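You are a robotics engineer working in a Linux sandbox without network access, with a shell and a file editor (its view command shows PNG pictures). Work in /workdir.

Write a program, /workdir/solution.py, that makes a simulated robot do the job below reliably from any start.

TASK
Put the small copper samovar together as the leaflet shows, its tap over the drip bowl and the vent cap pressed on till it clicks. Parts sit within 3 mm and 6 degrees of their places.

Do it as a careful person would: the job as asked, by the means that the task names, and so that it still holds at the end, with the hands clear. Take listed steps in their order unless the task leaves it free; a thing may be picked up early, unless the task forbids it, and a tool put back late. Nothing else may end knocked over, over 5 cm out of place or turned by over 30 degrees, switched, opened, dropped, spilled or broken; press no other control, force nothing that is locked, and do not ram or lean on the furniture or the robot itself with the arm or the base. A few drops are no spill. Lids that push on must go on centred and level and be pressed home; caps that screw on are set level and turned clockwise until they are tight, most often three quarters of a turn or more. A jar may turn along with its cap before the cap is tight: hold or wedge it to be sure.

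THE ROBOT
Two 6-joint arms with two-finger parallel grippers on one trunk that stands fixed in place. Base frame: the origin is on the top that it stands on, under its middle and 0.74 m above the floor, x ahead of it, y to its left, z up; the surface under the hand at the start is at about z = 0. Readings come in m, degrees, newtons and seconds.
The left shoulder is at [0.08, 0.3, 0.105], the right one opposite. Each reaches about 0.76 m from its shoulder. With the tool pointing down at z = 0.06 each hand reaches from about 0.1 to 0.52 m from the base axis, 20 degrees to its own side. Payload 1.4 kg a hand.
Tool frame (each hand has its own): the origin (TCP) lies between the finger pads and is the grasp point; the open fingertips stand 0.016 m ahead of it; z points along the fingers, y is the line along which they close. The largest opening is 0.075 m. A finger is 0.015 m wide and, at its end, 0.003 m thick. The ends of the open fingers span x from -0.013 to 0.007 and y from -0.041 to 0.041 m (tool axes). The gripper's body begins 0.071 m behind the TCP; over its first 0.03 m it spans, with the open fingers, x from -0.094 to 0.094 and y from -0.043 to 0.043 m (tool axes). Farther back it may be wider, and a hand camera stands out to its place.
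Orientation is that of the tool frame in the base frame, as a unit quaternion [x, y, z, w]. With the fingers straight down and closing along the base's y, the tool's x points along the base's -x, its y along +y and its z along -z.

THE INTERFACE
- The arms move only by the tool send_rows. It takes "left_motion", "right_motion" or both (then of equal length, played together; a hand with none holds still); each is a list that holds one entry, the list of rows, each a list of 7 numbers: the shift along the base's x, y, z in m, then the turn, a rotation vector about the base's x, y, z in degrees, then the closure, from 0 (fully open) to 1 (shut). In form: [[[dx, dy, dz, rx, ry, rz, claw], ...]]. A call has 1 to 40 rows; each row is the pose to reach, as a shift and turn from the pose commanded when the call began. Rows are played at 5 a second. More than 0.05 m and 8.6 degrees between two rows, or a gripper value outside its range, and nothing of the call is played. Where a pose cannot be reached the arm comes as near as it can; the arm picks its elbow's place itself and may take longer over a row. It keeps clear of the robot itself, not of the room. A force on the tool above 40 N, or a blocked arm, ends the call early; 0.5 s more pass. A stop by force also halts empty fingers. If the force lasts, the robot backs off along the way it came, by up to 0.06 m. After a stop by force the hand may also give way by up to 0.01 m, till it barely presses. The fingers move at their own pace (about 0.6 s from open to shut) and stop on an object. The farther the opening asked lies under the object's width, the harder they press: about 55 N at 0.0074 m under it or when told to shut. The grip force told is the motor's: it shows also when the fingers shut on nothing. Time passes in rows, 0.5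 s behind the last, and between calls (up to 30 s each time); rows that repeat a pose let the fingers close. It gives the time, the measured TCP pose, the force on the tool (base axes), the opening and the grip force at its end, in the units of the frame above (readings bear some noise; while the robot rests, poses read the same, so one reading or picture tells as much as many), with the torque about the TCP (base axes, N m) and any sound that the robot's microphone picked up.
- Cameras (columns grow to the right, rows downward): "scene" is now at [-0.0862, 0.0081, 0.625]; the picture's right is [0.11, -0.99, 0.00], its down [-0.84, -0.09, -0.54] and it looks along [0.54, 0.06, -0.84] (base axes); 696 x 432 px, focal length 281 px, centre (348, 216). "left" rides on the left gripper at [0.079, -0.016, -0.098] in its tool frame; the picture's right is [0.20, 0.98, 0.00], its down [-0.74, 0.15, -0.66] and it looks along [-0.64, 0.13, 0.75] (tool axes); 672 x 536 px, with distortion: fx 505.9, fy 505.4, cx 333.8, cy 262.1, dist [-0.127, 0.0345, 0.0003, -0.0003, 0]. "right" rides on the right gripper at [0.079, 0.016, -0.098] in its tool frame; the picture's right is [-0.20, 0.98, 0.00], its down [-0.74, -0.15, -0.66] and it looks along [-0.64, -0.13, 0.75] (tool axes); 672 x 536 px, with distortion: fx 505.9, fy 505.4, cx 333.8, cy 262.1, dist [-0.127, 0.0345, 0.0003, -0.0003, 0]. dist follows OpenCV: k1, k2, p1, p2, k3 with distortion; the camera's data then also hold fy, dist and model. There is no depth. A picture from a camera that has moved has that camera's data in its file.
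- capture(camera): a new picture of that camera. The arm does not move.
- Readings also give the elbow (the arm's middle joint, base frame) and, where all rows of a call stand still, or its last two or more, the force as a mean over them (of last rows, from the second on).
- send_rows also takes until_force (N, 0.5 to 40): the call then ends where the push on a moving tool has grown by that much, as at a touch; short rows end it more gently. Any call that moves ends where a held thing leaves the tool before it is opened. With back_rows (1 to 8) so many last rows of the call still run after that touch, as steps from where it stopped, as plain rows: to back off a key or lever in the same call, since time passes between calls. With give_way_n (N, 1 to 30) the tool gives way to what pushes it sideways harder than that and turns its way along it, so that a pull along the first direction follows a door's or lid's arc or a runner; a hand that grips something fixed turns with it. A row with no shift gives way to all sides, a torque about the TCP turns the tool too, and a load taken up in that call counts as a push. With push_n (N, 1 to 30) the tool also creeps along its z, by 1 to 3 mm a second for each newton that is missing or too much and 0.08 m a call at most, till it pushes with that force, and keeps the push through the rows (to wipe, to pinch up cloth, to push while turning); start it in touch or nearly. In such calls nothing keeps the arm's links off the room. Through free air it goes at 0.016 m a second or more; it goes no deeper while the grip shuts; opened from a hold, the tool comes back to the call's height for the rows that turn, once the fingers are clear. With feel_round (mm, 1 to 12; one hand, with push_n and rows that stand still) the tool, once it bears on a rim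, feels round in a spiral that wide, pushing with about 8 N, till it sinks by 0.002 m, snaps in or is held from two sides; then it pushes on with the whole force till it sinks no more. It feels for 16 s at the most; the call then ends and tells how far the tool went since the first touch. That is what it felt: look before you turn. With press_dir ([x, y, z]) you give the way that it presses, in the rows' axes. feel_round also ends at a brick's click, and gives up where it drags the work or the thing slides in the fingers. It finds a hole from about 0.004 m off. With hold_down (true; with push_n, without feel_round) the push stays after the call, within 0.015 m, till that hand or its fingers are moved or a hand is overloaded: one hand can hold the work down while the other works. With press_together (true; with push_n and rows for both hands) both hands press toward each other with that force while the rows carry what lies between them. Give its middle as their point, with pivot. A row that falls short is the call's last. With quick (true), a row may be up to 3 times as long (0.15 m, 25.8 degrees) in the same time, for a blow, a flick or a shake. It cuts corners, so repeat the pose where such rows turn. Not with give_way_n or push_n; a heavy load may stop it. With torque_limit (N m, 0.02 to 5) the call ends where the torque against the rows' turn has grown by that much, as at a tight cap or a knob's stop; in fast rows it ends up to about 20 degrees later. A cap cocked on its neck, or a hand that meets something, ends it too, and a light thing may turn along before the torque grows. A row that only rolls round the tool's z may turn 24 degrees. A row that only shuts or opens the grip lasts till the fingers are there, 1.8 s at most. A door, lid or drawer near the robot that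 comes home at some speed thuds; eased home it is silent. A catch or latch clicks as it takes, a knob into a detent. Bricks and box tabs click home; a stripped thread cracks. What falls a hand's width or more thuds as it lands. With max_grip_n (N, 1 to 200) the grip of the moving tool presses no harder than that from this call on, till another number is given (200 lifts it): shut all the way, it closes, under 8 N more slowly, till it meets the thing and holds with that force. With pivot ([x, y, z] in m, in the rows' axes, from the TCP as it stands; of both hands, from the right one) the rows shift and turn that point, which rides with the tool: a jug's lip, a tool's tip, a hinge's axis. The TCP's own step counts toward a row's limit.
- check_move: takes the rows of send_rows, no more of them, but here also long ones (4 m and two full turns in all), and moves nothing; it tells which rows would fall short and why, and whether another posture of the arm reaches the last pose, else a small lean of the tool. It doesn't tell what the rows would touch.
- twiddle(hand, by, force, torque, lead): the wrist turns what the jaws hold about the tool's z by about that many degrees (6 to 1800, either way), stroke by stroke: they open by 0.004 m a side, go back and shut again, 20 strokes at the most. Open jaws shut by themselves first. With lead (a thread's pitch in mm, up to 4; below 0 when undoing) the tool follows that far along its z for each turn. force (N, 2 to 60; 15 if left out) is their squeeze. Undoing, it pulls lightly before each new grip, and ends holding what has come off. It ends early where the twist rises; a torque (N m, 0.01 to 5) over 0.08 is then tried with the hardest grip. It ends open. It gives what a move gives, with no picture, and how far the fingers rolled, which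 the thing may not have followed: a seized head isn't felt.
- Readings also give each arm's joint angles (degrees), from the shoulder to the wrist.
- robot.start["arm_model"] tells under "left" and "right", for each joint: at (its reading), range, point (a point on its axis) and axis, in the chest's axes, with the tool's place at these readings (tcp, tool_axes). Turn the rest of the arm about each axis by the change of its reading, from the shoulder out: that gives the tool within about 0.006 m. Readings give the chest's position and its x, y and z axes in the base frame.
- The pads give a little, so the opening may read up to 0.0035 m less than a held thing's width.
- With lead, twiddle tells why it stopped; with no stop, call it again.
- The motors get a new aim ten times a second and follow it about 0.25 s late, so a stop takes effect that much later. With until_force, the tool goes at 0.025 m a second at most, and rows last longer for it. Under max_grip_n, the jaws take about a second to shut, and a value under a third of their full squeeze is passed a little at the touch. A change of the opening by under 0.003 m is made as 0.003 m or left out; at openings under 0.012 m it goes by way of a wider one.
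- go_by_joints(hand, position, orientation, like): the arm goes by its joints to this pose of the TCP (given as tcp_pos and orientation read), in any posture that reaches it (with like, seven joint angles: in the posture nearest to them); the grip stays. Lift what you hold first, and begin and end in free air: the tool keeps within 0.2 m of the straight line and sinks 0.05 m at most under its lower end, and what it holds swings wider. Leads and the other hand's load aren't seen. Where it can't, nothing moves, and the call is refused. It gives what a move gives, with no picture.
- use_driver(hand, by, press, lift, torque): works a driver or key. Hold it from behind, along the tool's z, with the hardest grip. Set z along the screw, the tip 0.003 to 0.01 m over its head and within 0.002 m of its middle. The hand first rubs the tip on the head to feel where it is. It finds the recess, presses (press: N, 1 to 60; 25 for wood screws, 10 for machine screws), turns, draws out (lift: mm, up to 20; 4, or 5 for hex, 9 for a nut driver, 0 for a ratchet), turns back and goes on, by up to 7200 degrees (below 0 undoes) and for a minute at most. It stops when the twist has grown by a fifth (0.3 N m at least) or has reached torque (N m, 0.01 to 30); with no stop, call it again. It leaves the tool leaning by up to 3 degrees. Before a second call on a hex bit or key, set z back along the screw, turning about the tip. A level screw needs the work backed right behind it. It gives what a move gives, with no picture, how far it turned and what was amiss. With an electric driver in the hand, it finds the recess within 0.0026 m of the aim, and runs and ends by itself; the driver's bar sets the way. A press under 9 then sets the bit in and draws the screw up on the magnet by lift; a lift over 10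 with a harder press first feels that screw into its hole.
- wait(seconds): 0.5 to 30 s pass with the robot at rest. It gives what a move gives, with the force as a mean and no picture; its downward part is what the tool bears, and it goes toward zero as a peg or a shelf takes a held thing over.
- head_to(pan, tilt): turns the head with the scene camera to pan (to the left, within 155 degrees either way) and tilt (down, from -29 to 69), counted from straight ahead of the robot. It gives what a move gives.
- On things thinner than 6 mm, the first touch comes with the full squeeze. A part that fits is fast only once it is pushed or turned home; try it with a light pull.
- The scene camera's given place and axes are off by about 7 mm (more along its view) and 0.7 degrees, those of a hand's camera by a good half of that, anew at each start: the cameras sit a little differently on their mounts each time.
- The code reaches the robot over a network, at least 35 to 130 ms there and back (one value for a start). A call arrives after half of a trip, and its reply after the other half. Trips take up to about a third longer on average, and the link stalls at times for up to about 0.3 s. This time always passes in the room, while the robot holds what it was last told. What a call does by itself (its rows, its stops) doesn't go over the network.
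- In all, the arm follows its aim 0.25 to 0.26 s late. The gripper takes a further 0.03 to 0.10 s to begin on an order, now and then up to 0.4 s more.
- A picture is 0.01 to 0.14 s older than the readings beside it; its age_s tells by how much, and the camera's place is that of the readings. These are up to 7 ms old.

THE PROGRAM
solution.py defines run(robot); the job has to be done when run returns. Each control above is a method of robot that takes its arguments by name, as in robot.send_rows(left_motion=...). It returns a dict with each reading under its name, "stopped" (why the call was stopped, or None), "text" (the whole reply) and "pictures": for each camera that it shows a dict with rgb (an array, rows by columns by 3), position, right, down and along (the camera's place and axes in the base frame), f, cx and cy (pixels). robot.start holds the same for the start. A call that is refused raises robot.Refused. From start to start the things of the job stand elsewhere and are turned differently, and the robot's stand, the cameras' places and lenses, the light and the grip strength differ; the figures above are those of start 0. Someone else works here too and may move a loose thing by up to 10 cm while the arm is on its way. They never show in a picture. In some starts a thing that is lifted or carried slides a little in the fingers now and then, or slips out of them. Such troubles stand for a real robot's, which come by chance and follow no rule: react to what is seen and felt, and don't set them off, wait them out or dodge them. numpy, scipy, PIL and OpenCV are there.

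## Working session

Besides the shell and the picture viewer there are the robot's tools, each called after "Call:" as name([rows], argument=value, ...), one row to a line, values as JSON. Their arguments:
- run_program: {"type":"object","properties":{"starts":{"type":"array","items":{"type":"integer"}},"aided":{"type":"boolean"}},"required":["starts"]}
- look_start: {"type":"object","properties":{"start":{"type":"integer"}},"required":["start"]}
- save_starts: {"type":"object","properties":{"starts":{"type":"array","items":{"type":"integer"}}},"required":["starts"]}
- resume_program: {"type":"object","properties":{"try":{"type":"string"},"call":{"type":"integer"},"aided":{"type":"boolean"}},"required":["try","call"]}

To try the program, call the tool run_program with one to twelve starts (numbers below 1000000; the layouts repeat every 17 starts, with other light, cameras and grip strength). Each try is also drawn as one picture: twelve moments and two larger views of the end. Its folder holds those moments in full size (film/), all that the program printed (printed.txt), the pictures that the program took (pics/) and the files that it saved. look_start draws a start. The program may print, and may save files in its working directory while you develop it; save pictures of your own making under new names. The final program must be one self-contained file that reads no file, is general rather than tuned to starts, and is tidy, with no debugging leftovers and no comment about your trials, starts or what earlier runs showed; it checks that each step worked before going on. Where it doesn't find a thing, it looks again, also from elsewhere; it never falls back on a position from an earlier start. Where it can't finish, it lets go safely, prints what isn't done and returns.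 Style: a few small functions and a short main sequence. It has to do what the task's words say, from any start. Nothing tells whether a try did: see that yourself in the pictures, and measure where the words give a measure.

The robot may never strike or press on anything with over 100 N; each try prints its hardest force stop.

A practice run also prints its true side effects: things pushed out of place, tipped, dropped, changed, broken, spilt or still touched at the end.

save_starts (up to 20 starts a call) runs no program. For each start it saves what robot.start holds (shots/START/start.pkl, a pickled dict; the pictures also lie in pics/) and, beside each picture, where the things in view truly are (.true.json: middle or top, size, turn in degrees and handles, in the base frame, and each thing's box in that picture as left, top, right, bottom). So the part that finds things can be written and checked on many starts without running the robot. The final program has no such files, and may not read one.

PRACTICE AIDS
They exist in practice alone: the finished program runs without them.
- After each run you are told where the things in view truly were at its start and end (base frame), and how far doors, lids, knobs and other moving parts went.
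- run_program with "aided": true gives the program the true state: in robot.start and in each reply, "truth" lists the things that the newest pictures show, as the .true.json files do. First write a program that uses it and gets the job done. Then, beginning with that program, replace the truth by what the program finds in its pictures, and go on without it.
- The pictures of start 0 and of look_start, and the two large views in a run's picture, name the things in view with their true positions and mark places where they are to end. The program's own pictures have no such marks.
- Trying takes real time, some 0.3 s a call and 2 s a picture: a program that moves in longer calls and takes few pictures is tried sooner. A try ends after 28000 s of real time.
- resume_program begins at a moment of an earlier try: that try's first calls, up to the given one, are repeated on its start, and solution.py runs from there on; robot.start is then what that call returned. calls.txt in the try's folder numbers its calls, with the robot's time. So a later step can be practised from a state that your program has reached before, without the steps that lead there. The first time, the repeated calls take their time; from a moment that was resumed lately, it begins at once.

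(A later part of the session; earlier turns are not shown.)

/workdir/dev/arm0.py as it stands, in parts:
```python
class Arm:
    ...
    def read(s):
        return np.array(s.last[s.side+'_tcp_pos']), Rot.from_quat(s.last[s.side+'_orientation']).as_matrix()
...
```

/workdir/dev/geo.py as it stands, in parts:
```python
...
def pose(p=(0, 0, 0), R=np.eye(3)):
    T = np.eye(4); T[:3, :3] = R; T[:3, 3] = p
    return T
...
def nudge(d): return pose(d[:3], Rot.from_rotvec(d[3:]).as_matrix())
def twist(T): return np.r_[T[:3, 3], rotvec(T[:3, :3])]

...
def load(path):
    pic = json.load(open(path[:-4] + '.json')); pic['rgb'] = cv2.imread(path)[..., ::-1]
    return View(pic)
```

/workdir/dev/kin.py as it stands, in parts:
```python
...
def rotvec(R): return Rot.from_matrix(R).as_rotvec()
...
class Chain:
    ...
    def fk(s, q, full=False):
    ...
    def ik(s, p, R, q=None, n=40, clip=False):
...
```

View /workdir/pics/a.png

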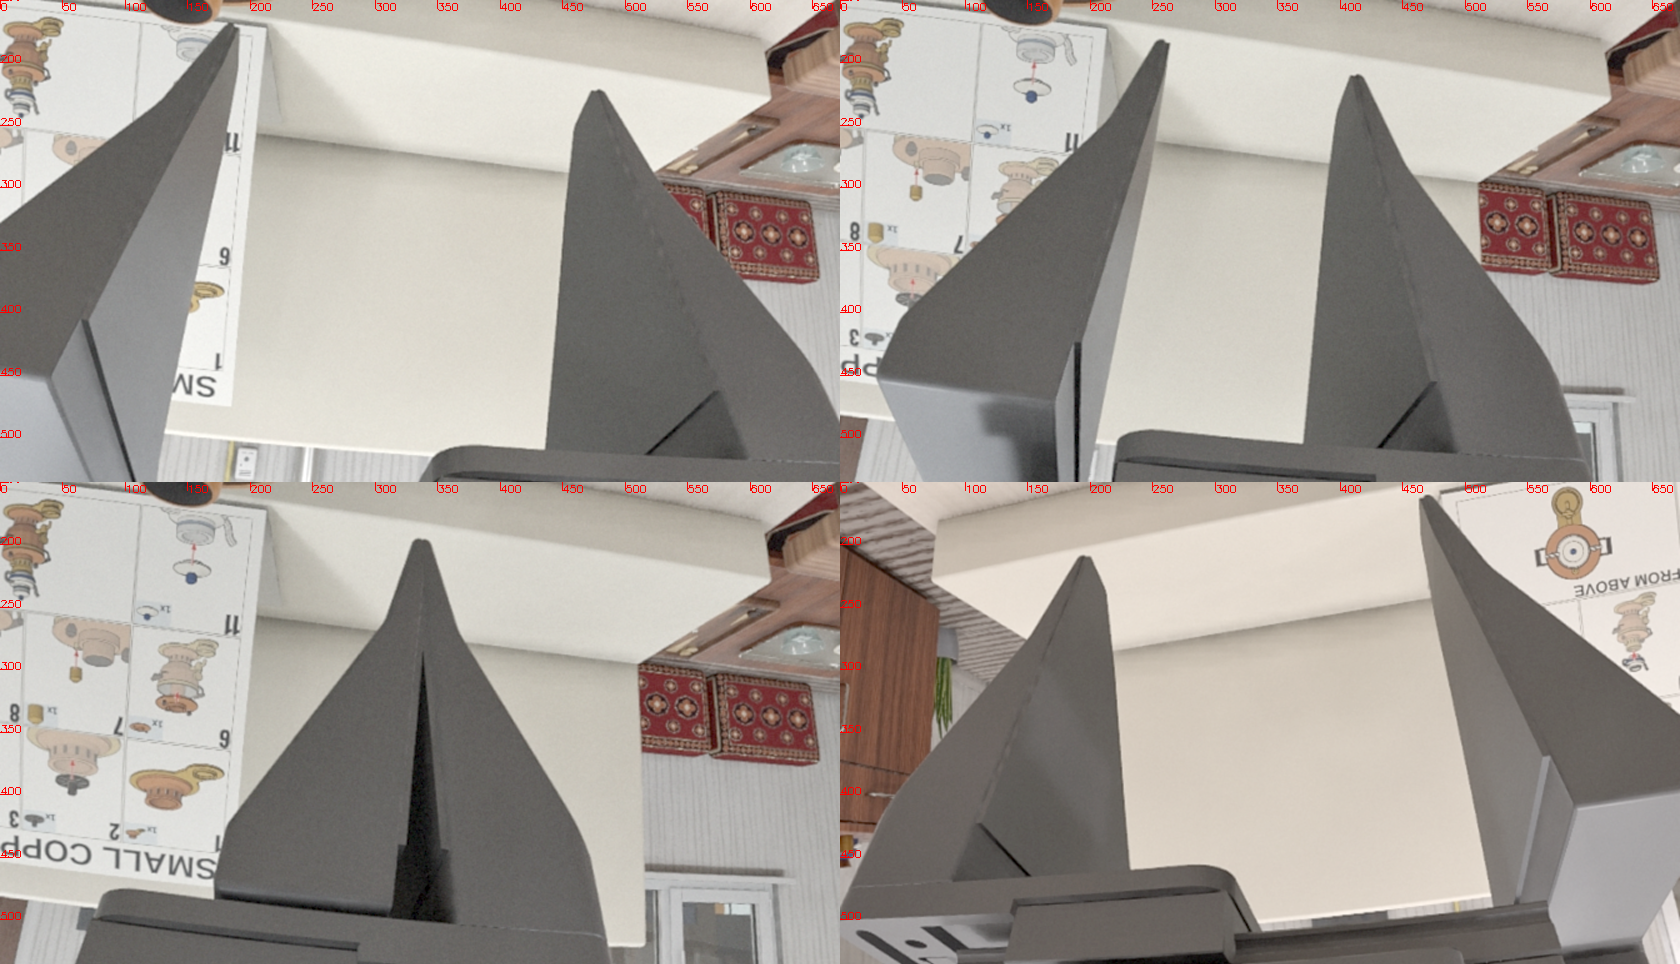

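```bash
cd /workdir/dev; cat > cal2.py <<'E'
from cal1 import *
from scipy.optimize import least_squares
np.set_printoptions(linewidth=200,suppress=True,precision=2)
def torques(ch,q):
    p,R,P,A=ch.fk(q,True)
    pts=[(P[1]+P[2])/2,(P[2]+P[3])/2,(P[3]+P[4])/2,P[5]+R[:,2]*.04]; m=[1.3,1.0,.5,.8]; first=[2,3,4,6]
    return np.array([sum(mm*np.cross(x-P[j],[0,0,-9.81])@A[j] for x,mm,f in zip(pts,m,first) if j<f) for j in range(6)])
def run(st,side,mode,verbose=False):
    start=pickle.load(open(f'../shots/{st}/start.pkl','rb')); ch=Chain(start,side)
    obs=[o for o in pickle.load(open(f'obs_{st}.pkl','rb'))[side] if o['sc']>.55]
    for o in obs:
        o['qq']=ch.ik(o['tool'][:3,3],o['tool'][:3,:3],o['q'])[0]; o['tau']=torques(ch,o['qq']); o['mount']=inv(o['tool'])@o['cam']
        o['L']=np.linalg.cholesky(np.linalg.inv(np.linalg.inv(o['info'])*4+np.diag([.0002]*3+[.001]*3)**2)).T
    sd=np.r_[[2]*6,[.003]*3,[.007]*3,[.002,.002,.0005,1e-4,1e-4,.01],np.array([1e-6,.3,.3,1,1,1])*(1 if 's' in mode else 1e-6),np.array([1e-6,1e-6,1e-6,1,1,1])*(1 if 'b' in mode else 1e-6),np.array([.003]*3+[.01]*3)*(1 if 'o' in mode else 1e-6),np.ones(12)*(1 if 'h' in mode else 1e-6),np.ones(6)*(.03 if 'g' in mode else 1e-6)]
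    def pred(x,o):
        qr=np.radians(o['qq']-ch.at)
        q=o['qq']+x[:6]+x[18:24]*o['tau']+x[24:30]*np.tanh(o['tau']/.05)+x[36:42]*np.sin(qr)+x[42:48]*(np.cos(qr)-1)+x[48:54]*(o['qq']-ch.at)
        return inv(pose(ch.pt[0])@nudge(x[30:36])@pose(-ch.pt[0])@pose(*ch.fk(q))@o['mount']@nudge(x[6:12]))@o['W']@nudge(x[12:18])
    def res(z): return np.r_[z,np.concatenate([o['L']@twist(inv(o['T'])@pred(z*sd,o)) for o in obs])]
    r=least_squares(res,np.zeros(len(sd)),loss='soft_l1',max_nfev=12); x=r.x*sd
    E=np.array([np.r_[(lambda a,b:(a[:3,3]-b[:3,3])*1000)(o['W']@inv(o['T'])@pose([0,0,.2]),o['W']@inv(pred(x,o))@pose([0,0,.2])),np.degrees(rotvec(pred(x,o)[:3,:3].T@o['T'][:3,:3]))] for o in obs])
    print(st,side,mode,'rms',E.std(0),'off',x[:6],'sag',x[18:24],'play',x[27:30] if 'b' in mode else '')
    if verbose:
        print('   mount',x[6:9]*1000,np.degrees(x[9:12]),'base',x[30:33]*1000,np.degrees(x[33:36]),'h',x[36:48],'g',x[48:54])
    if verbose>1:
        for o,e in zip(obs,E): print('   ',o['k'],o['qq'].round(0),o['tau'],e)
if __name__=='__main__':
  for st in sys.argv[2].split(','):
    for side in ('left','right'):
        for mode in sys.argv[1].split(','): run(st,side,mode,int(sys.argv[3]))
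E
export OMP_NUM_THREADS=1; (python3 cal2.py n,s,sb,sboh 11 0 > o1 & python3 cal2.py n,s,sb,sboh 6 0 > o2; wait); cat o1 o2
```

```text
11 left n rms [0.65 0.77 1.31 0.19 0.23 0.42] off [-2.09  0.69  0.35  4.9  -0.64  1.6 ] sag [ 0. -0.  0.  0.  0.  0.] play 
11 left s rms [0.94 1.37 1.22 0.61 0.33 0.45] off [-2.55  2.57 -0.9   4.98 -0.7   0.42] sag [-0.   -0.18 -0.01  0.43 -1.1   0.  ] play 
11 left sb rms [1.01 1.69 1.43 0.59 0.33 0.45] off [-2.32  3.14 -1.    4.   -0.59  0.6 ] sag [ 0.   -0.22 -0.05  0.26 -0.35  0.  ] play [ 0.89 -0.09  0.  ]
11 left sboh rms [0.86 1.33 1.18 0.46 0.31 0.41] off [-1.97  1.57 -0.36  3.87 -0.71  0.67] sag [ 0.   -0.06 -0.    0.22 -0.41  0.  ] play [ 0.83  0.19 -0.  ]
11 right n rms [0.69 1.02 0.71 0.17 0.22 0.32] off [ 1.07  0.54 -0.65 -2.87  1.03 -0.33] sag [ 0.  0.  0.  0.  0. -0.] play 
11 right s rms [1.31 1.35 0.82 0.23 0.26 0.28] off [ 1.47 -0.41 -0.01 -2.08  1.09  0.61] sag [-0.    0.08 -0.01 -0.09  0.58  0.  ] play 
11 right sb rms [0.94 1.09 0.66 0.28 0.2  0.29] off [ 1.27 -0.95  0.69 -2.31  0.91  0.16] sag [-0.    0.09  0.04 -0.18  0.38  0.  ] play [-0.57  0.03  0.  ]
11 right sboh rms [2.2  2.93 0.65 0.26 0.21 0.35] off [ 0.93 -0.08 -0.62 -0.99  1.02  0.41] sag [ 0.    0.05 -0.07 -0.12  0.06  0.  ] play [-0.25  0.07  0.  ]
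6 left n rms [0.64 0.78 0.65 0.22 0.16 0.38] off [-0.02  0.07  1.07  0.56  1.61 -1.99] sag [-0.  0. -0. -0.  0.  0.] play 
6 left s rms [0.67 0.89 0.85 0.22 0.11 0.38] off [ 0.02  1.09  0.25  0.92  1.56 -1.99] sag [-0.   -0.08  0.01 -0.29 -0.44 -0.  ] play 
6 left sb rms [0.72 0.93 0.63 0.24 0.15 0.39] off [-0.1   0.94  0.35  0.7   1.53 -2.14] sag [ 0.   -0.06  0.01 -0.16 -0.16 -0.  ] play [ 0.04 -0.03 -0.  ]
6 left sboh rms [0.57 0.77 0.36 0.12 0.09 0.34] off [ 0.2   0.33  0.51  0.82  1.49 -1.52] sag [-0.    0.02 -0.02  0.01 -0.12  0.  ] play [ 0.05  0.18 -0.  ]
6 right n rms [0.66 0.64 0.5  0.2  0.17 0.19] off [-0.72  0.1   1.18  0.46 -0.47 -0.77] sag [ 0. -0.  0.  0.  0. -0.] play 
6 right s rms [0.64 0.65 0.48 0.2  0.16 0.19] off [-0.81  0.39  2.01  0.5  -0.47 -0.71] sag [-0.   -0.03 -0.21  0.09 -0.14 -0.  ] play 
6 right sb rms [0.64 0.65 0.48 0.2  0.16 0.19] off [-0.71  0.33  2.51  0.39 -0.47 -0.75] sag [ 0.   -0.03 -0.31  0.22 -0.33  0.  ] play [ 0.1   0.08 -0.  ]
6 right sboh rms [0.6  0.45 0.33 0.1  0.12 0.11] off [-0.77  0.45  0.15  0.86 -0.58 -0.3 ] sag [-0.    0.02 -0.03  0.57  0.42  0.  ] play [ 0.21  0.12 -0.  ]
```

```bash
cd /workdir/dev; python3 - <<'E'
s=open('cal2.py').read()
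s=s.replace("""    r=least_squares(res,np.zeros(len(sd)),loss='soft_l1',max_nfev=12); x=r.x*sd
""","""    z=np.zeros(len(sd)); act=np.where(sd>2e-6)[0]
    for it in range(4):
        r0=res(z); J=np.array([(res(z+1e-4*np.eye(len(z))[j])-r0)/1e-4 for j in act]).T
        w=np.ones(len(r0))
        if it>1: w[len(z):]=np.repeat(1/(1+(r0[len(z):].reshape(-1,6)**2).sum(1)/100),6)
        z[act]-=np.linalg.solve((J.T*w)@J,(J.T*w)@r0)
    x=z*sd
""")
open('cal2.py','w').write(s)
E
export OMP_NUM_THREADS=1; (python3 cal2.py n,s,sb,sbo,sbohg 11,14 0 > o1 & python3 cal2.py n,s,sb,sbo,sbohg 6 0 > o2;  python3 cal2.py s 6 2 >> o2; wait); cat o1 o2
```

```text
11 left n rms [0.65 0.6  0.72 0.21 0.21 0.41] off [-2.19  0.07  1.33  4.68 -0.71  1.49] sag [0. 0. 0. 0. 0. 0.] play 
11 left s rms [0.61 0.63 0.74 0.3  0.19 0.41] off [-2.24  0.92  0.6   4.93 -0.75  1.43] sag [ 0.   -0.06 -0.02  0.17  0.09  0.  ] play 
11 left sb rms [0.6  0.62 0.76 0.31 0.2  0.41] off [-2.25  0.9   0.8   5.37 -0.75  1.4 ] sag [ 0.   -0.06 -0.08  0.33 -0.27  0.  ] play [-0.43  0.09  0.  ]
11 left sbo rms [0.55 0.59 0.53 0.18 0.14 0.41] off [-1.56  0.32  0.29  5.35 -0.82  1.7 ] sag [ 0.   -0.02  0.03  0.1  -0.44  0.  ] play [0.01 0.11 0.  ]
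11 left sbohg rms [0.53 0.52 0.45 0.12 0.14 0.26] off [-1.75  0.01  0.71  5.93 -0.86  1.59] sag [ 0.    0.01 -0.03  0.31  0.51 -0.  ] play [-0.51  0.14 -0.  ]
11 right n rms [0.7  0.8  0.52 0.18 0.17 0.31] off [ 1.05  0.29 -0.07 -3.02  0.85 -0.54] sag [0. 0. 0. 0. 0. 0.] play 
11 right s rms [0.65 0.83 0.54 0.19 0.16 0.32] off [ 1.06  0.37  0.75 -3.13  0.84 -0.54] sag [ 0.   -0.02 -0.11 -0.29 -0.31  0.  ] play 
11 right sb rms [0.66 0.83 0.55 0.18 0.17 0.32] off [ 1.06  0.33  0.82 -2.49  0.85 -0.52] sag [ 0.   -0.02 -0.12 -0.27 -0.48  0.  ] play [-0.63  0.05  0.  ]
11 right sbo rms [0.61 0.7  0.32 0.13 0.11 0.27] off [ 0.77  0.88  0.53 -2.69  0.78  0.  ] sag [ 0.    0.03 -0.    0.22  1.17 -0.  ] play [-0.68  0.04 -0.  ]
11 right sbohg rms [0.54 0.71 0.32 0.11 0.11 0.23] off [ 0.65  0.73  0.87 -2.52  0.78  0.11] sag [ 0.   -0.04 -0.05 -0.1   2.06 -0.  ] play [-0.63  0.05 -0.  ]
14 left n rms [0.72 0.56 0.65 0.17 0.18 0.29] off [-1.13 -0.08  0.75  2.84 -0.71 -0.98] sag [0. 0. 0. 0. 0. 0.] play 
14 left s rms [0.73 0.52 0.63 0.2  0.19 0.28] off [-1.14  0.05  0.27  2.95 -0.72 -0.99] sag [ 0.   -0.    0.02  0.34  0.31 -0.  ] play 
14 left sb rms [0.72 0.51 0.64 0.2  0.19 0.28] off [-1.15  0.09  0.05  3.08 -0.71 -1.01] sag [ 0.   -0.    0.04  0.41  0.21 -0.  ] play [-0.06  0.03 -0.  ]
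14 left sbo rms [0.65 0.46 0.58 0.13 0.12 0.27] off [-0.8   0.2  -0.89  3.41 -0.84 -0.77] sag [ 0.    0.06  0.23  0.26  1.11 -0.  ] play [ 0.07  0.03 -0.  ]
14 left sbohg rms [0.58 0.45 0.53 0.11 0.12 0.19] off [-0.87  0.61 -0.04  3.57 -0.85 -0.84] sag [ 0.   -0.01  0.04  0.49  1.03  0.  ] play [-0.04  0.04  0.  ]
14 right n rms [1.45 1.64 0.71 0.2  0.17 0.97] off [-0.4   0.03  0.93  0.17  0.12 -3.2 ] sag [0. 0. 0. 0. 0. 0.] play 
14 right s rms [1.41 1.6  0.76 0.2  0.17 0.95] off [-0.34 -0.57  3.39  0.05  0.2  -3.13] sag [ 0.    0.01 -0.37  0.18  0.82 -0.  ] play 
14 right sb rms [1.37 1.58 0.8  0.22 0.17 0.95] off [-0.34 -0.71  3.38  0.1   0.2  -3.05] sag [ 0.    0.02 -0.36  0.22  0.14 -0.  ] play [ 0.02  0.17 -0.  ]
14 right sbo rms [1.44 1.41 0.64 0.2  0.13 0.94] off [-0.45 -0.93  2.13  0.52  0.11 -2.5 ] sag [ 0.    0.09 -0.12  0.34  0.9  -0.  ] play [ 0.13  0.19 -0.  ]
14 right sbohg rms [1.54 1.19 0.64 0.24 0.17 0.74] off [-2.07  0.29  3.31  1.69  0.05 -2.21] sag [ 0.   -0.23 -0.54 -0.04  2.04 -0.  ] play [ 0.42  0.24 -0.  ]
6 left n rms [0.63 0.75 0.63 0.21 0.15 0.38] off [ 0.03  0.11  0.93  0.7   1.6  -1.89] sag [0. 0. 0. 0. 0. 0.] play 
6 left s rms [0.63 0.76 0.65 0.22 0.13 0.38] off [ 0.04  0.32  2.15  0.6   1.62 -1.92] sag [ 0.   -0.03 -0.25  0.15  0.03 -0.  ] play 
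6 left sb rms [0.62 0.74 0.65 0.21 0.12 0.38] off [ 0.04  0.36  2.05  1.42  1.63 -1.93] sag [ 0.   -0.03 -0.26  0.3  -0.03 -0.  ] play [-0.8   0.02 -0.  ]
6 left sbo rms [0.48 0.67 0.52 0.09 0.13 0.31] off [ 0.15  0.4   1.48  0.89  1.53 -1.42] sag [ 0.    0.04 -0.08  0.55  0.9  -0.  ] play [-0.19  0.08 -0.  ]
6 left sbohg rms [0.48 0.61 0.45 0.1  0.13 0.28] off [ 0.48 -0.16  1.46  1.78  1.48 -1.35] sag [ 0.    0.12 -0.18  0.48  1.5  -0.  ] play [-0.55  0.08 -0.  ]
6 right n rms [0.65 0.63 0.48 0.2  0.18 0.19] off [-0.87  0.12  1.07  0.54 -0.5  -0.75] sag [0. 0. 0. 0. 0. 0.] play 
6 right s rms [0.64 0.64 0.47 0.21 0.16 0.2 ] off [-0.86  0.47  2.14  0.45 -0.5  -0.71] sag [ 0.   -0.03 -0.24  0.15 -0.2  -0.  ] play 
6 right sb rms [0.63 0.64 0.48 0.2  0.16 0.19] off [-0.86  0.48  2.35  0.36 -0.49 -0.69] sag [ 0.   -0.04 -0.29  0.19 -0.39 -0.  ] play [ 0.09  0.06 -0.  ]
6 right sbo rms [0.56 0.49 0.29 0.11 0.12 0.13] off [-0.64  0.74  1.73  0.24 -0.55 -0.37] sag [ 0.    0.02 -0.11  0.55  1.02  0.  ] play [0.06 0.07 0.  ]
6 right sbohg rms [0.55 0.41 0.32 0.07 0.12 0.11] off [-0.62  0.87  0.48  0.52 -0.54 -0.27] sag [ 0.   -0.05  0.05  0.28  2.75  0.  ] play [0.13 0.1  0.  ]
6 left s rms [0.63 0.76 0.65 0.22 0.13 0.38] off [ 0.04  0.32  2.15  0.6   1.62 -1.92] sag [ 0.   -0.03 -0.25  0.15  0.03 -0.  ] play 
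   mount [ 0.06 -0.26  1.87] [-0.1   0.05  0.09] base [0. 0. 0.] [0. 0. 0.] h [0. 0. 0. 0. 0. 0. 0. 0. 0. 0. 0. 0.] g [0. 0. 0. 0. 0. 0.]
    5 [ 65. -36. 137.  40. 105.  67.] [ 0.    0.83  5.37  0.92 -0.12  0.  ] [ 0.32  1.64 -0.1  -0.04  0.07  0.62]
    6 [44. 25. 76. 71. 94. 39.] [ 0.    7.95  4.73  0.28 -0.04  0.  ] [ 1.16  0.39  0.25 -0.08  0.24 -1.22]
    7 [ 63.   9.  98.  60. 114.  18.] [ 0.    6.05  4.84  0.39 -0.24  0.  ] [ 0.45 -0.26 -0.9  -0.19 -0.01 -0.02]
    8 [ 63.   9.  98.  60. 116.  17.] [ 0.    6.04  4.83  0.38 -0.25  0.  ] [ 0.13 -0.63 -0.88 -0.27  0.16 -0.1 ]
    9 [ 63.   9.  98.  59. 115.  16.] [ 0.    6.01  4.87  0.42 -0.24  0.  ] [ 0.99 -0.25 -0.29 -0.18  0.09 -0.15]
    10 [ 50.  28.  72.  75. 101.  99.] [ 0.    8.23  4.65  0.2  -0.11  0.  ] [-0.58 -1.21  0.49 -0.01  0.27 -0.49]
    11 [ 78.  15.  94.  73. 124.  52.] [ 0.    6.43  4.5   0.06 -0.33  0.  ] [ 0.87  0.33 -0.71 -0.15  0.27 -0.16]
    12 [ 56.   5.  96.  62. 104.  92.] [ 0.    5.56  4.95  0.5  -0.13  0.  ] [-0.41 -0.63 -0.13 -0.13  0.25 -0.02]
    13 [ 54. -25. 125.  45.  97.  39.] [ 0.    2.1   5.28  0.84 -0.06  0.  ] [-0.49 -0.    0.44 -0.12 -0.03  0.45]
    14 [33. -2. 95. 74. 78. -8.] [0.   4.54 4.77 0.39 0.12 0.  ] [-0.3  -0.08  2.   -0.34 -0.06  0.08]
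    15 [45.  6. 91. 61. 85. 55.] [ 0.    5.75  5.01  0.59  0.05 -0.  ] [-0.15  0.28 -0.25 -0.02  0.22 -0.6 ]
    16 [ 65.   6.  86.  75. 105.  90.] [ 0.    5.49  4.75  0.4  -0.15  0.  ] [-0.66  0.15  0.21 -0.02  0.14  0.18]
    17 [ 38. -14. 122.  40.  78.  48.] [ 0.    3.4   5.22  0.79  0.1  -0.  ] [ 0.19 -0.28 -0.23  0.01  0.16 -0.11]
    18 [ 80.  22.  78.  80. 125.  67.] [ 0.    7.41  4.54  0.09 -0.34  0.  ] [ 0.25  0.06 -0.66  0.01  0.22 -0.06]
    19 [ 80.  23.  78.  81. 127.  68.] [ 0.    7.46  4.51  0.06 -0.35  0.  ] [-0.37  0.1  -0.91 -0.16  0.29  0.13]
    20 [ 80.  22.  78.  80. 125.  67.] [ 0.    7.44  4.54  0.09 -0.34  0.  ] [ 0.13 -0.22 -0.98  0.02  0.27  0.08]
    21 [ 38. -13. 121.  42.  84.  37.] [0.   3.51 5.19 0.75 0.05 0.  ] [-0.56 -1.23  0.32 -0.02  0.   -0.24]
    22 [ 63.   4.  91.  61. 105.  97.] [ 0.    5.63  5.03  0.63 -0.14 -0.  ] [-0.69  0.36 -0.5  -0.06  0.18  0.37]
    24 [ 49. -24. 117.  58.  92.  20.] [ 0.    1.98  5.12  0.75 -0.02  0.  ] [ 0.12  1.22  0.81 -0.12 -0.02  0.1 ]
    25 [ 57.  20.  81.  65. 106.  81.] [ 0.    7.54  4.87  0.42 -0.15  0.  ] [ 0.13  1.   -0.03  0.09  0.19  0.21]
    26 [46. 15. 87. 66. 95. -9.] [ 0.    6.81  4.83  0.38 -0.05  0.  ] [-0.57 -1.66 -0.05 -0.58 -0.08 -0.43]
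    27 [ 42.  10.  93.  62.  87. -79.] [0.   6.26 4.89 0.44 0.03 0.  ] [-0.62 -1.03 -0.42 -0.97  0.16 -0.06]
    28 [ 58.   1.  96.  67. 101.  46.] [ 0.    4.96  4.89  0.48 -0.11  0.  ] [ 0.34  0.7   0.26 -0.07 -0.13  0.04]
    30 [ 68.   3.  90.  70. 109.  59.] [ 0.    5.28  4.86  0.48 -0.18  0.  ] [-1.75 -0.04  0.15 -0.14 -0.05  0.45]
6 right s rms [0.64 0.64 0.47 0.21 0.16 0.2 ] off [-0.86  0.47  2.14  0.45 -0.5  -0.71] sag [ 0.   -0.03 -0.24  0.15 -0.2  -0.  ] play 
   mount [ 1.04  3.53 -7.29] [-0.5  -0.03 -0.18] base [0. 0. 0.] [0. 0. 0.] h [0. 0. 0. 0. 0. 0. 0. 0. 0. 0. 0. 0.] g [0. 0. 0. 0. 0. 0.]
    36 [ 81.  -1. 114.  55. 129.  23.] [ 0.    4.59  4.74  0.35 -0.36  0.  ] [ 0.94 -0.43 -0.39 -0.08  0.12 -0.06]
    37 [ 70.   9.  84.  74. 112.  96.] [ 0.    5.92  4.77  0.39 -0.22  0.  ] [-1.63 -0.12 -1.05  0.09  0.54 -0.38]
    38 [51. 15. 85. 67. 96. 52.] [ 0.    6.82  4.85  0.41 -0.06  0.  ] [-0.03  0.02  0.15  0.16  0.17  0.2 ]
    39 [51. 15. 85. 67. 96. 52.] [ 0.    6.85  4.84  0.4  -0.06  0.  ] [-0.54  0.28 -0.53  0.18  0.22 -0.08]
    40 [51. 15. 84. 66. 95. 51.] [ 0.    6.87  4.87  0.43 -0.05  0.  ] [0.62 0.2  0.12 0.01 0.06 0.14]
    41 [ 60.  18.  80.  71. 106.  61.] [ 0.    7.18  4.78  0.35 -0.16  0.  ] [-1.01  0.62 -0.09 -0.01  0.08 -0.12]
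    42 [ 51. -14. 117.  47.  99.  -9.] [ 0.    3.41  5.19  0.74 -0.08  0.  ] [-0.24  0.18 -0.12  0.03  0.03 -0.02]
    43 [ 77.  -2. 104.  49. 122. 109.] [ 0.    4.94  5.16  0.71 -0.27  0.  ] [-0.01 -0.69 -0.88 -0.03  0.38 -0.2 ]
    44 [ 75.   2. 107.  54. 123.  36.] [ 0.    5.21  4.87  0.44 -0.31  0.  ] [-1.33  0.55 -0.33 -0.12  0.06 -0.26]
    45 [39.  7. 95. 59. 79. 10.] [0.   5.94 4.98 0.52 0.11 0.  ] [-0.08  0.03  0.48  0.25  0.26  0.38]
    46 [ 41.  19.  80.  69.  79. -15.] [0.   7.34 4.81 0.37 0.11 0.  ] [ 0.47 -0.03  0.17  0.46 -0.07  0.42]
    47 [ 19.  -0. 109.  55.  52.  -4.] [0.   4.83 4.87 0.44 0.35 0.  ] [-0.01  0.98  0.78  0.3   0.01  0.  ]
    48 [ 40.  26.  69.  79.  85. -77.] [0.   8.05 4.65 0.24 0.05 0.  ] [0.02 0.83 0.39 0.61 0.11 0.36]
    49 [ 63.   7. 100.  56. 110.  52.] [ 0.    5.85  4.92  0.47 -0.2   0.  ] [ 0.5  -0.27 -0.62  0.02 -0.02  0.07]
    50 [ 64.   7. 100.  56. 112.  54.] [ 0.    5.84  4.91  0.46 -0.21  0.  ] [-0.63  0.17 -0.69  0.06  0.01 -0.08]
    51 [ 64.   7. 100.  55. 110.  53.] [ 0.    5.83  4.95  0.5  -0.19  0.  ] [ 0.25 -0.13  0.12 -0.09  0.01 -0.  ]
    52 [ 54.   3. 101.  60. 106. -15.] [ 0.    5.3   4.93  0.48 -0.15  0.  ] [-0.95  0.96  0.18  0.19  0.02  0.05]
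    53 [51. 17. 80. 69. 93. 20.] [ 0.    7.09  4.84  0.41 -0.03  0.  ] [-0.46  0.49 -0.29  0.23  0.06  0.05]
    54 [ 27.  -1. 112.  43.  59.  20.] [0.   4.93 5.06 0.64 0.27 0.  ] [ 0.14  1.19 -0.01  0.23  0.12  0.13]
    55 [ 47. -28. 128.  44.  95. -29.] [ 0.    1.74  5.31  0.87 -0.04  0.  ] [ 0.17 -0.76  0.31 -0.04 -0.09 -0.05]
    56 [ 63.  13.  87.  69. 108.  40.] [ 0.    6.46  4.79  0.35 -0.18  0.  ] [ 0.4  -0.64  0.19 -0.03 -0.08  0.05]
    57 [ 72. -20. 125.  41. 111.  75.] [ 0.    2.69  5.26  0.81 -0.18  0.  ] [-0.03 -1.12 -0.39 -0.03  0.13 -0.3 ]
    58 [ 77.  10.  93.  59. 120.  88.] [ 0.    6.24  4.92  0.47 -0.28  0.  ] [-0.45 -0.57 -1.12 -0.04  0.33 -0.2 ]
    59 [51. 17. 81. 69. 96. 67.] [ 0.    7.09  4.84  0.41 -0.06  0.  ] [ 0.47 -0.76 -0.12  0.06  0.52 -0.06]
    60 [ 41.  20.  81.  68.  81. -61.] [0.   7.41 4.8  0.35 0.09 0.  ] [-0.58  1.16 -0.02  0.74  0.16  0.17]
    61 [ 83.  -3. 114.  61. 132.  44.] [ 0.    4.23  4.7   0.27 -0.39  0.  ] [ 0.91 -0.7  -0.65 -0.1   0.15 -0.11]
```

```bash
cd /workdir; ls; ls dev; wc -l dev/*.py
```

```text
dev
pics
runs
shots
show_true.py
solution.py
start0
arm0.py
base0.py
cal0.py
cal1.py
cal2.py
crop.py
geo.py
kin.py
match.py
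models.py
mont.py
o1
o2
obs0.pkl
obs_11.pkl
obs_14.pkl
obs_6.pkl
poses_bowl.pkl
poses_cap.pkl
poses_crown.pkl
poses_foot.pkl
poses_grate.pkl
poses_infuser.pkl
poses_key.pkl
poses_lid.pkl
poses_pot.pkl
poses_tank.pkl
poses_top.pkl
sf.sh
shape_bowl.json
shape_cap.json
shape_crown.json
shape_foot.json
shape_grate.json
shape_infuser.json
shape_key.json
shape_lid.json
shape_pot.json
shape_tank.json
shape_top.json
shapefit.py
sv.py
t1.py
   51 dev/arm0.py
   29 dev/base0.py
   22 dev/cal0.py
   22 dev/cal1.py
   36 dev/cal2.py
   12 dev/crop.py
  152 dev/geo.py
   49 dev/kin.py
   68 dev/match.py
   57 dev/models.py
   16 dev/mont.py
   61 dev/shapefit.py
   27 dev/sv.py
   17 dev/t1.py
  619 total
```

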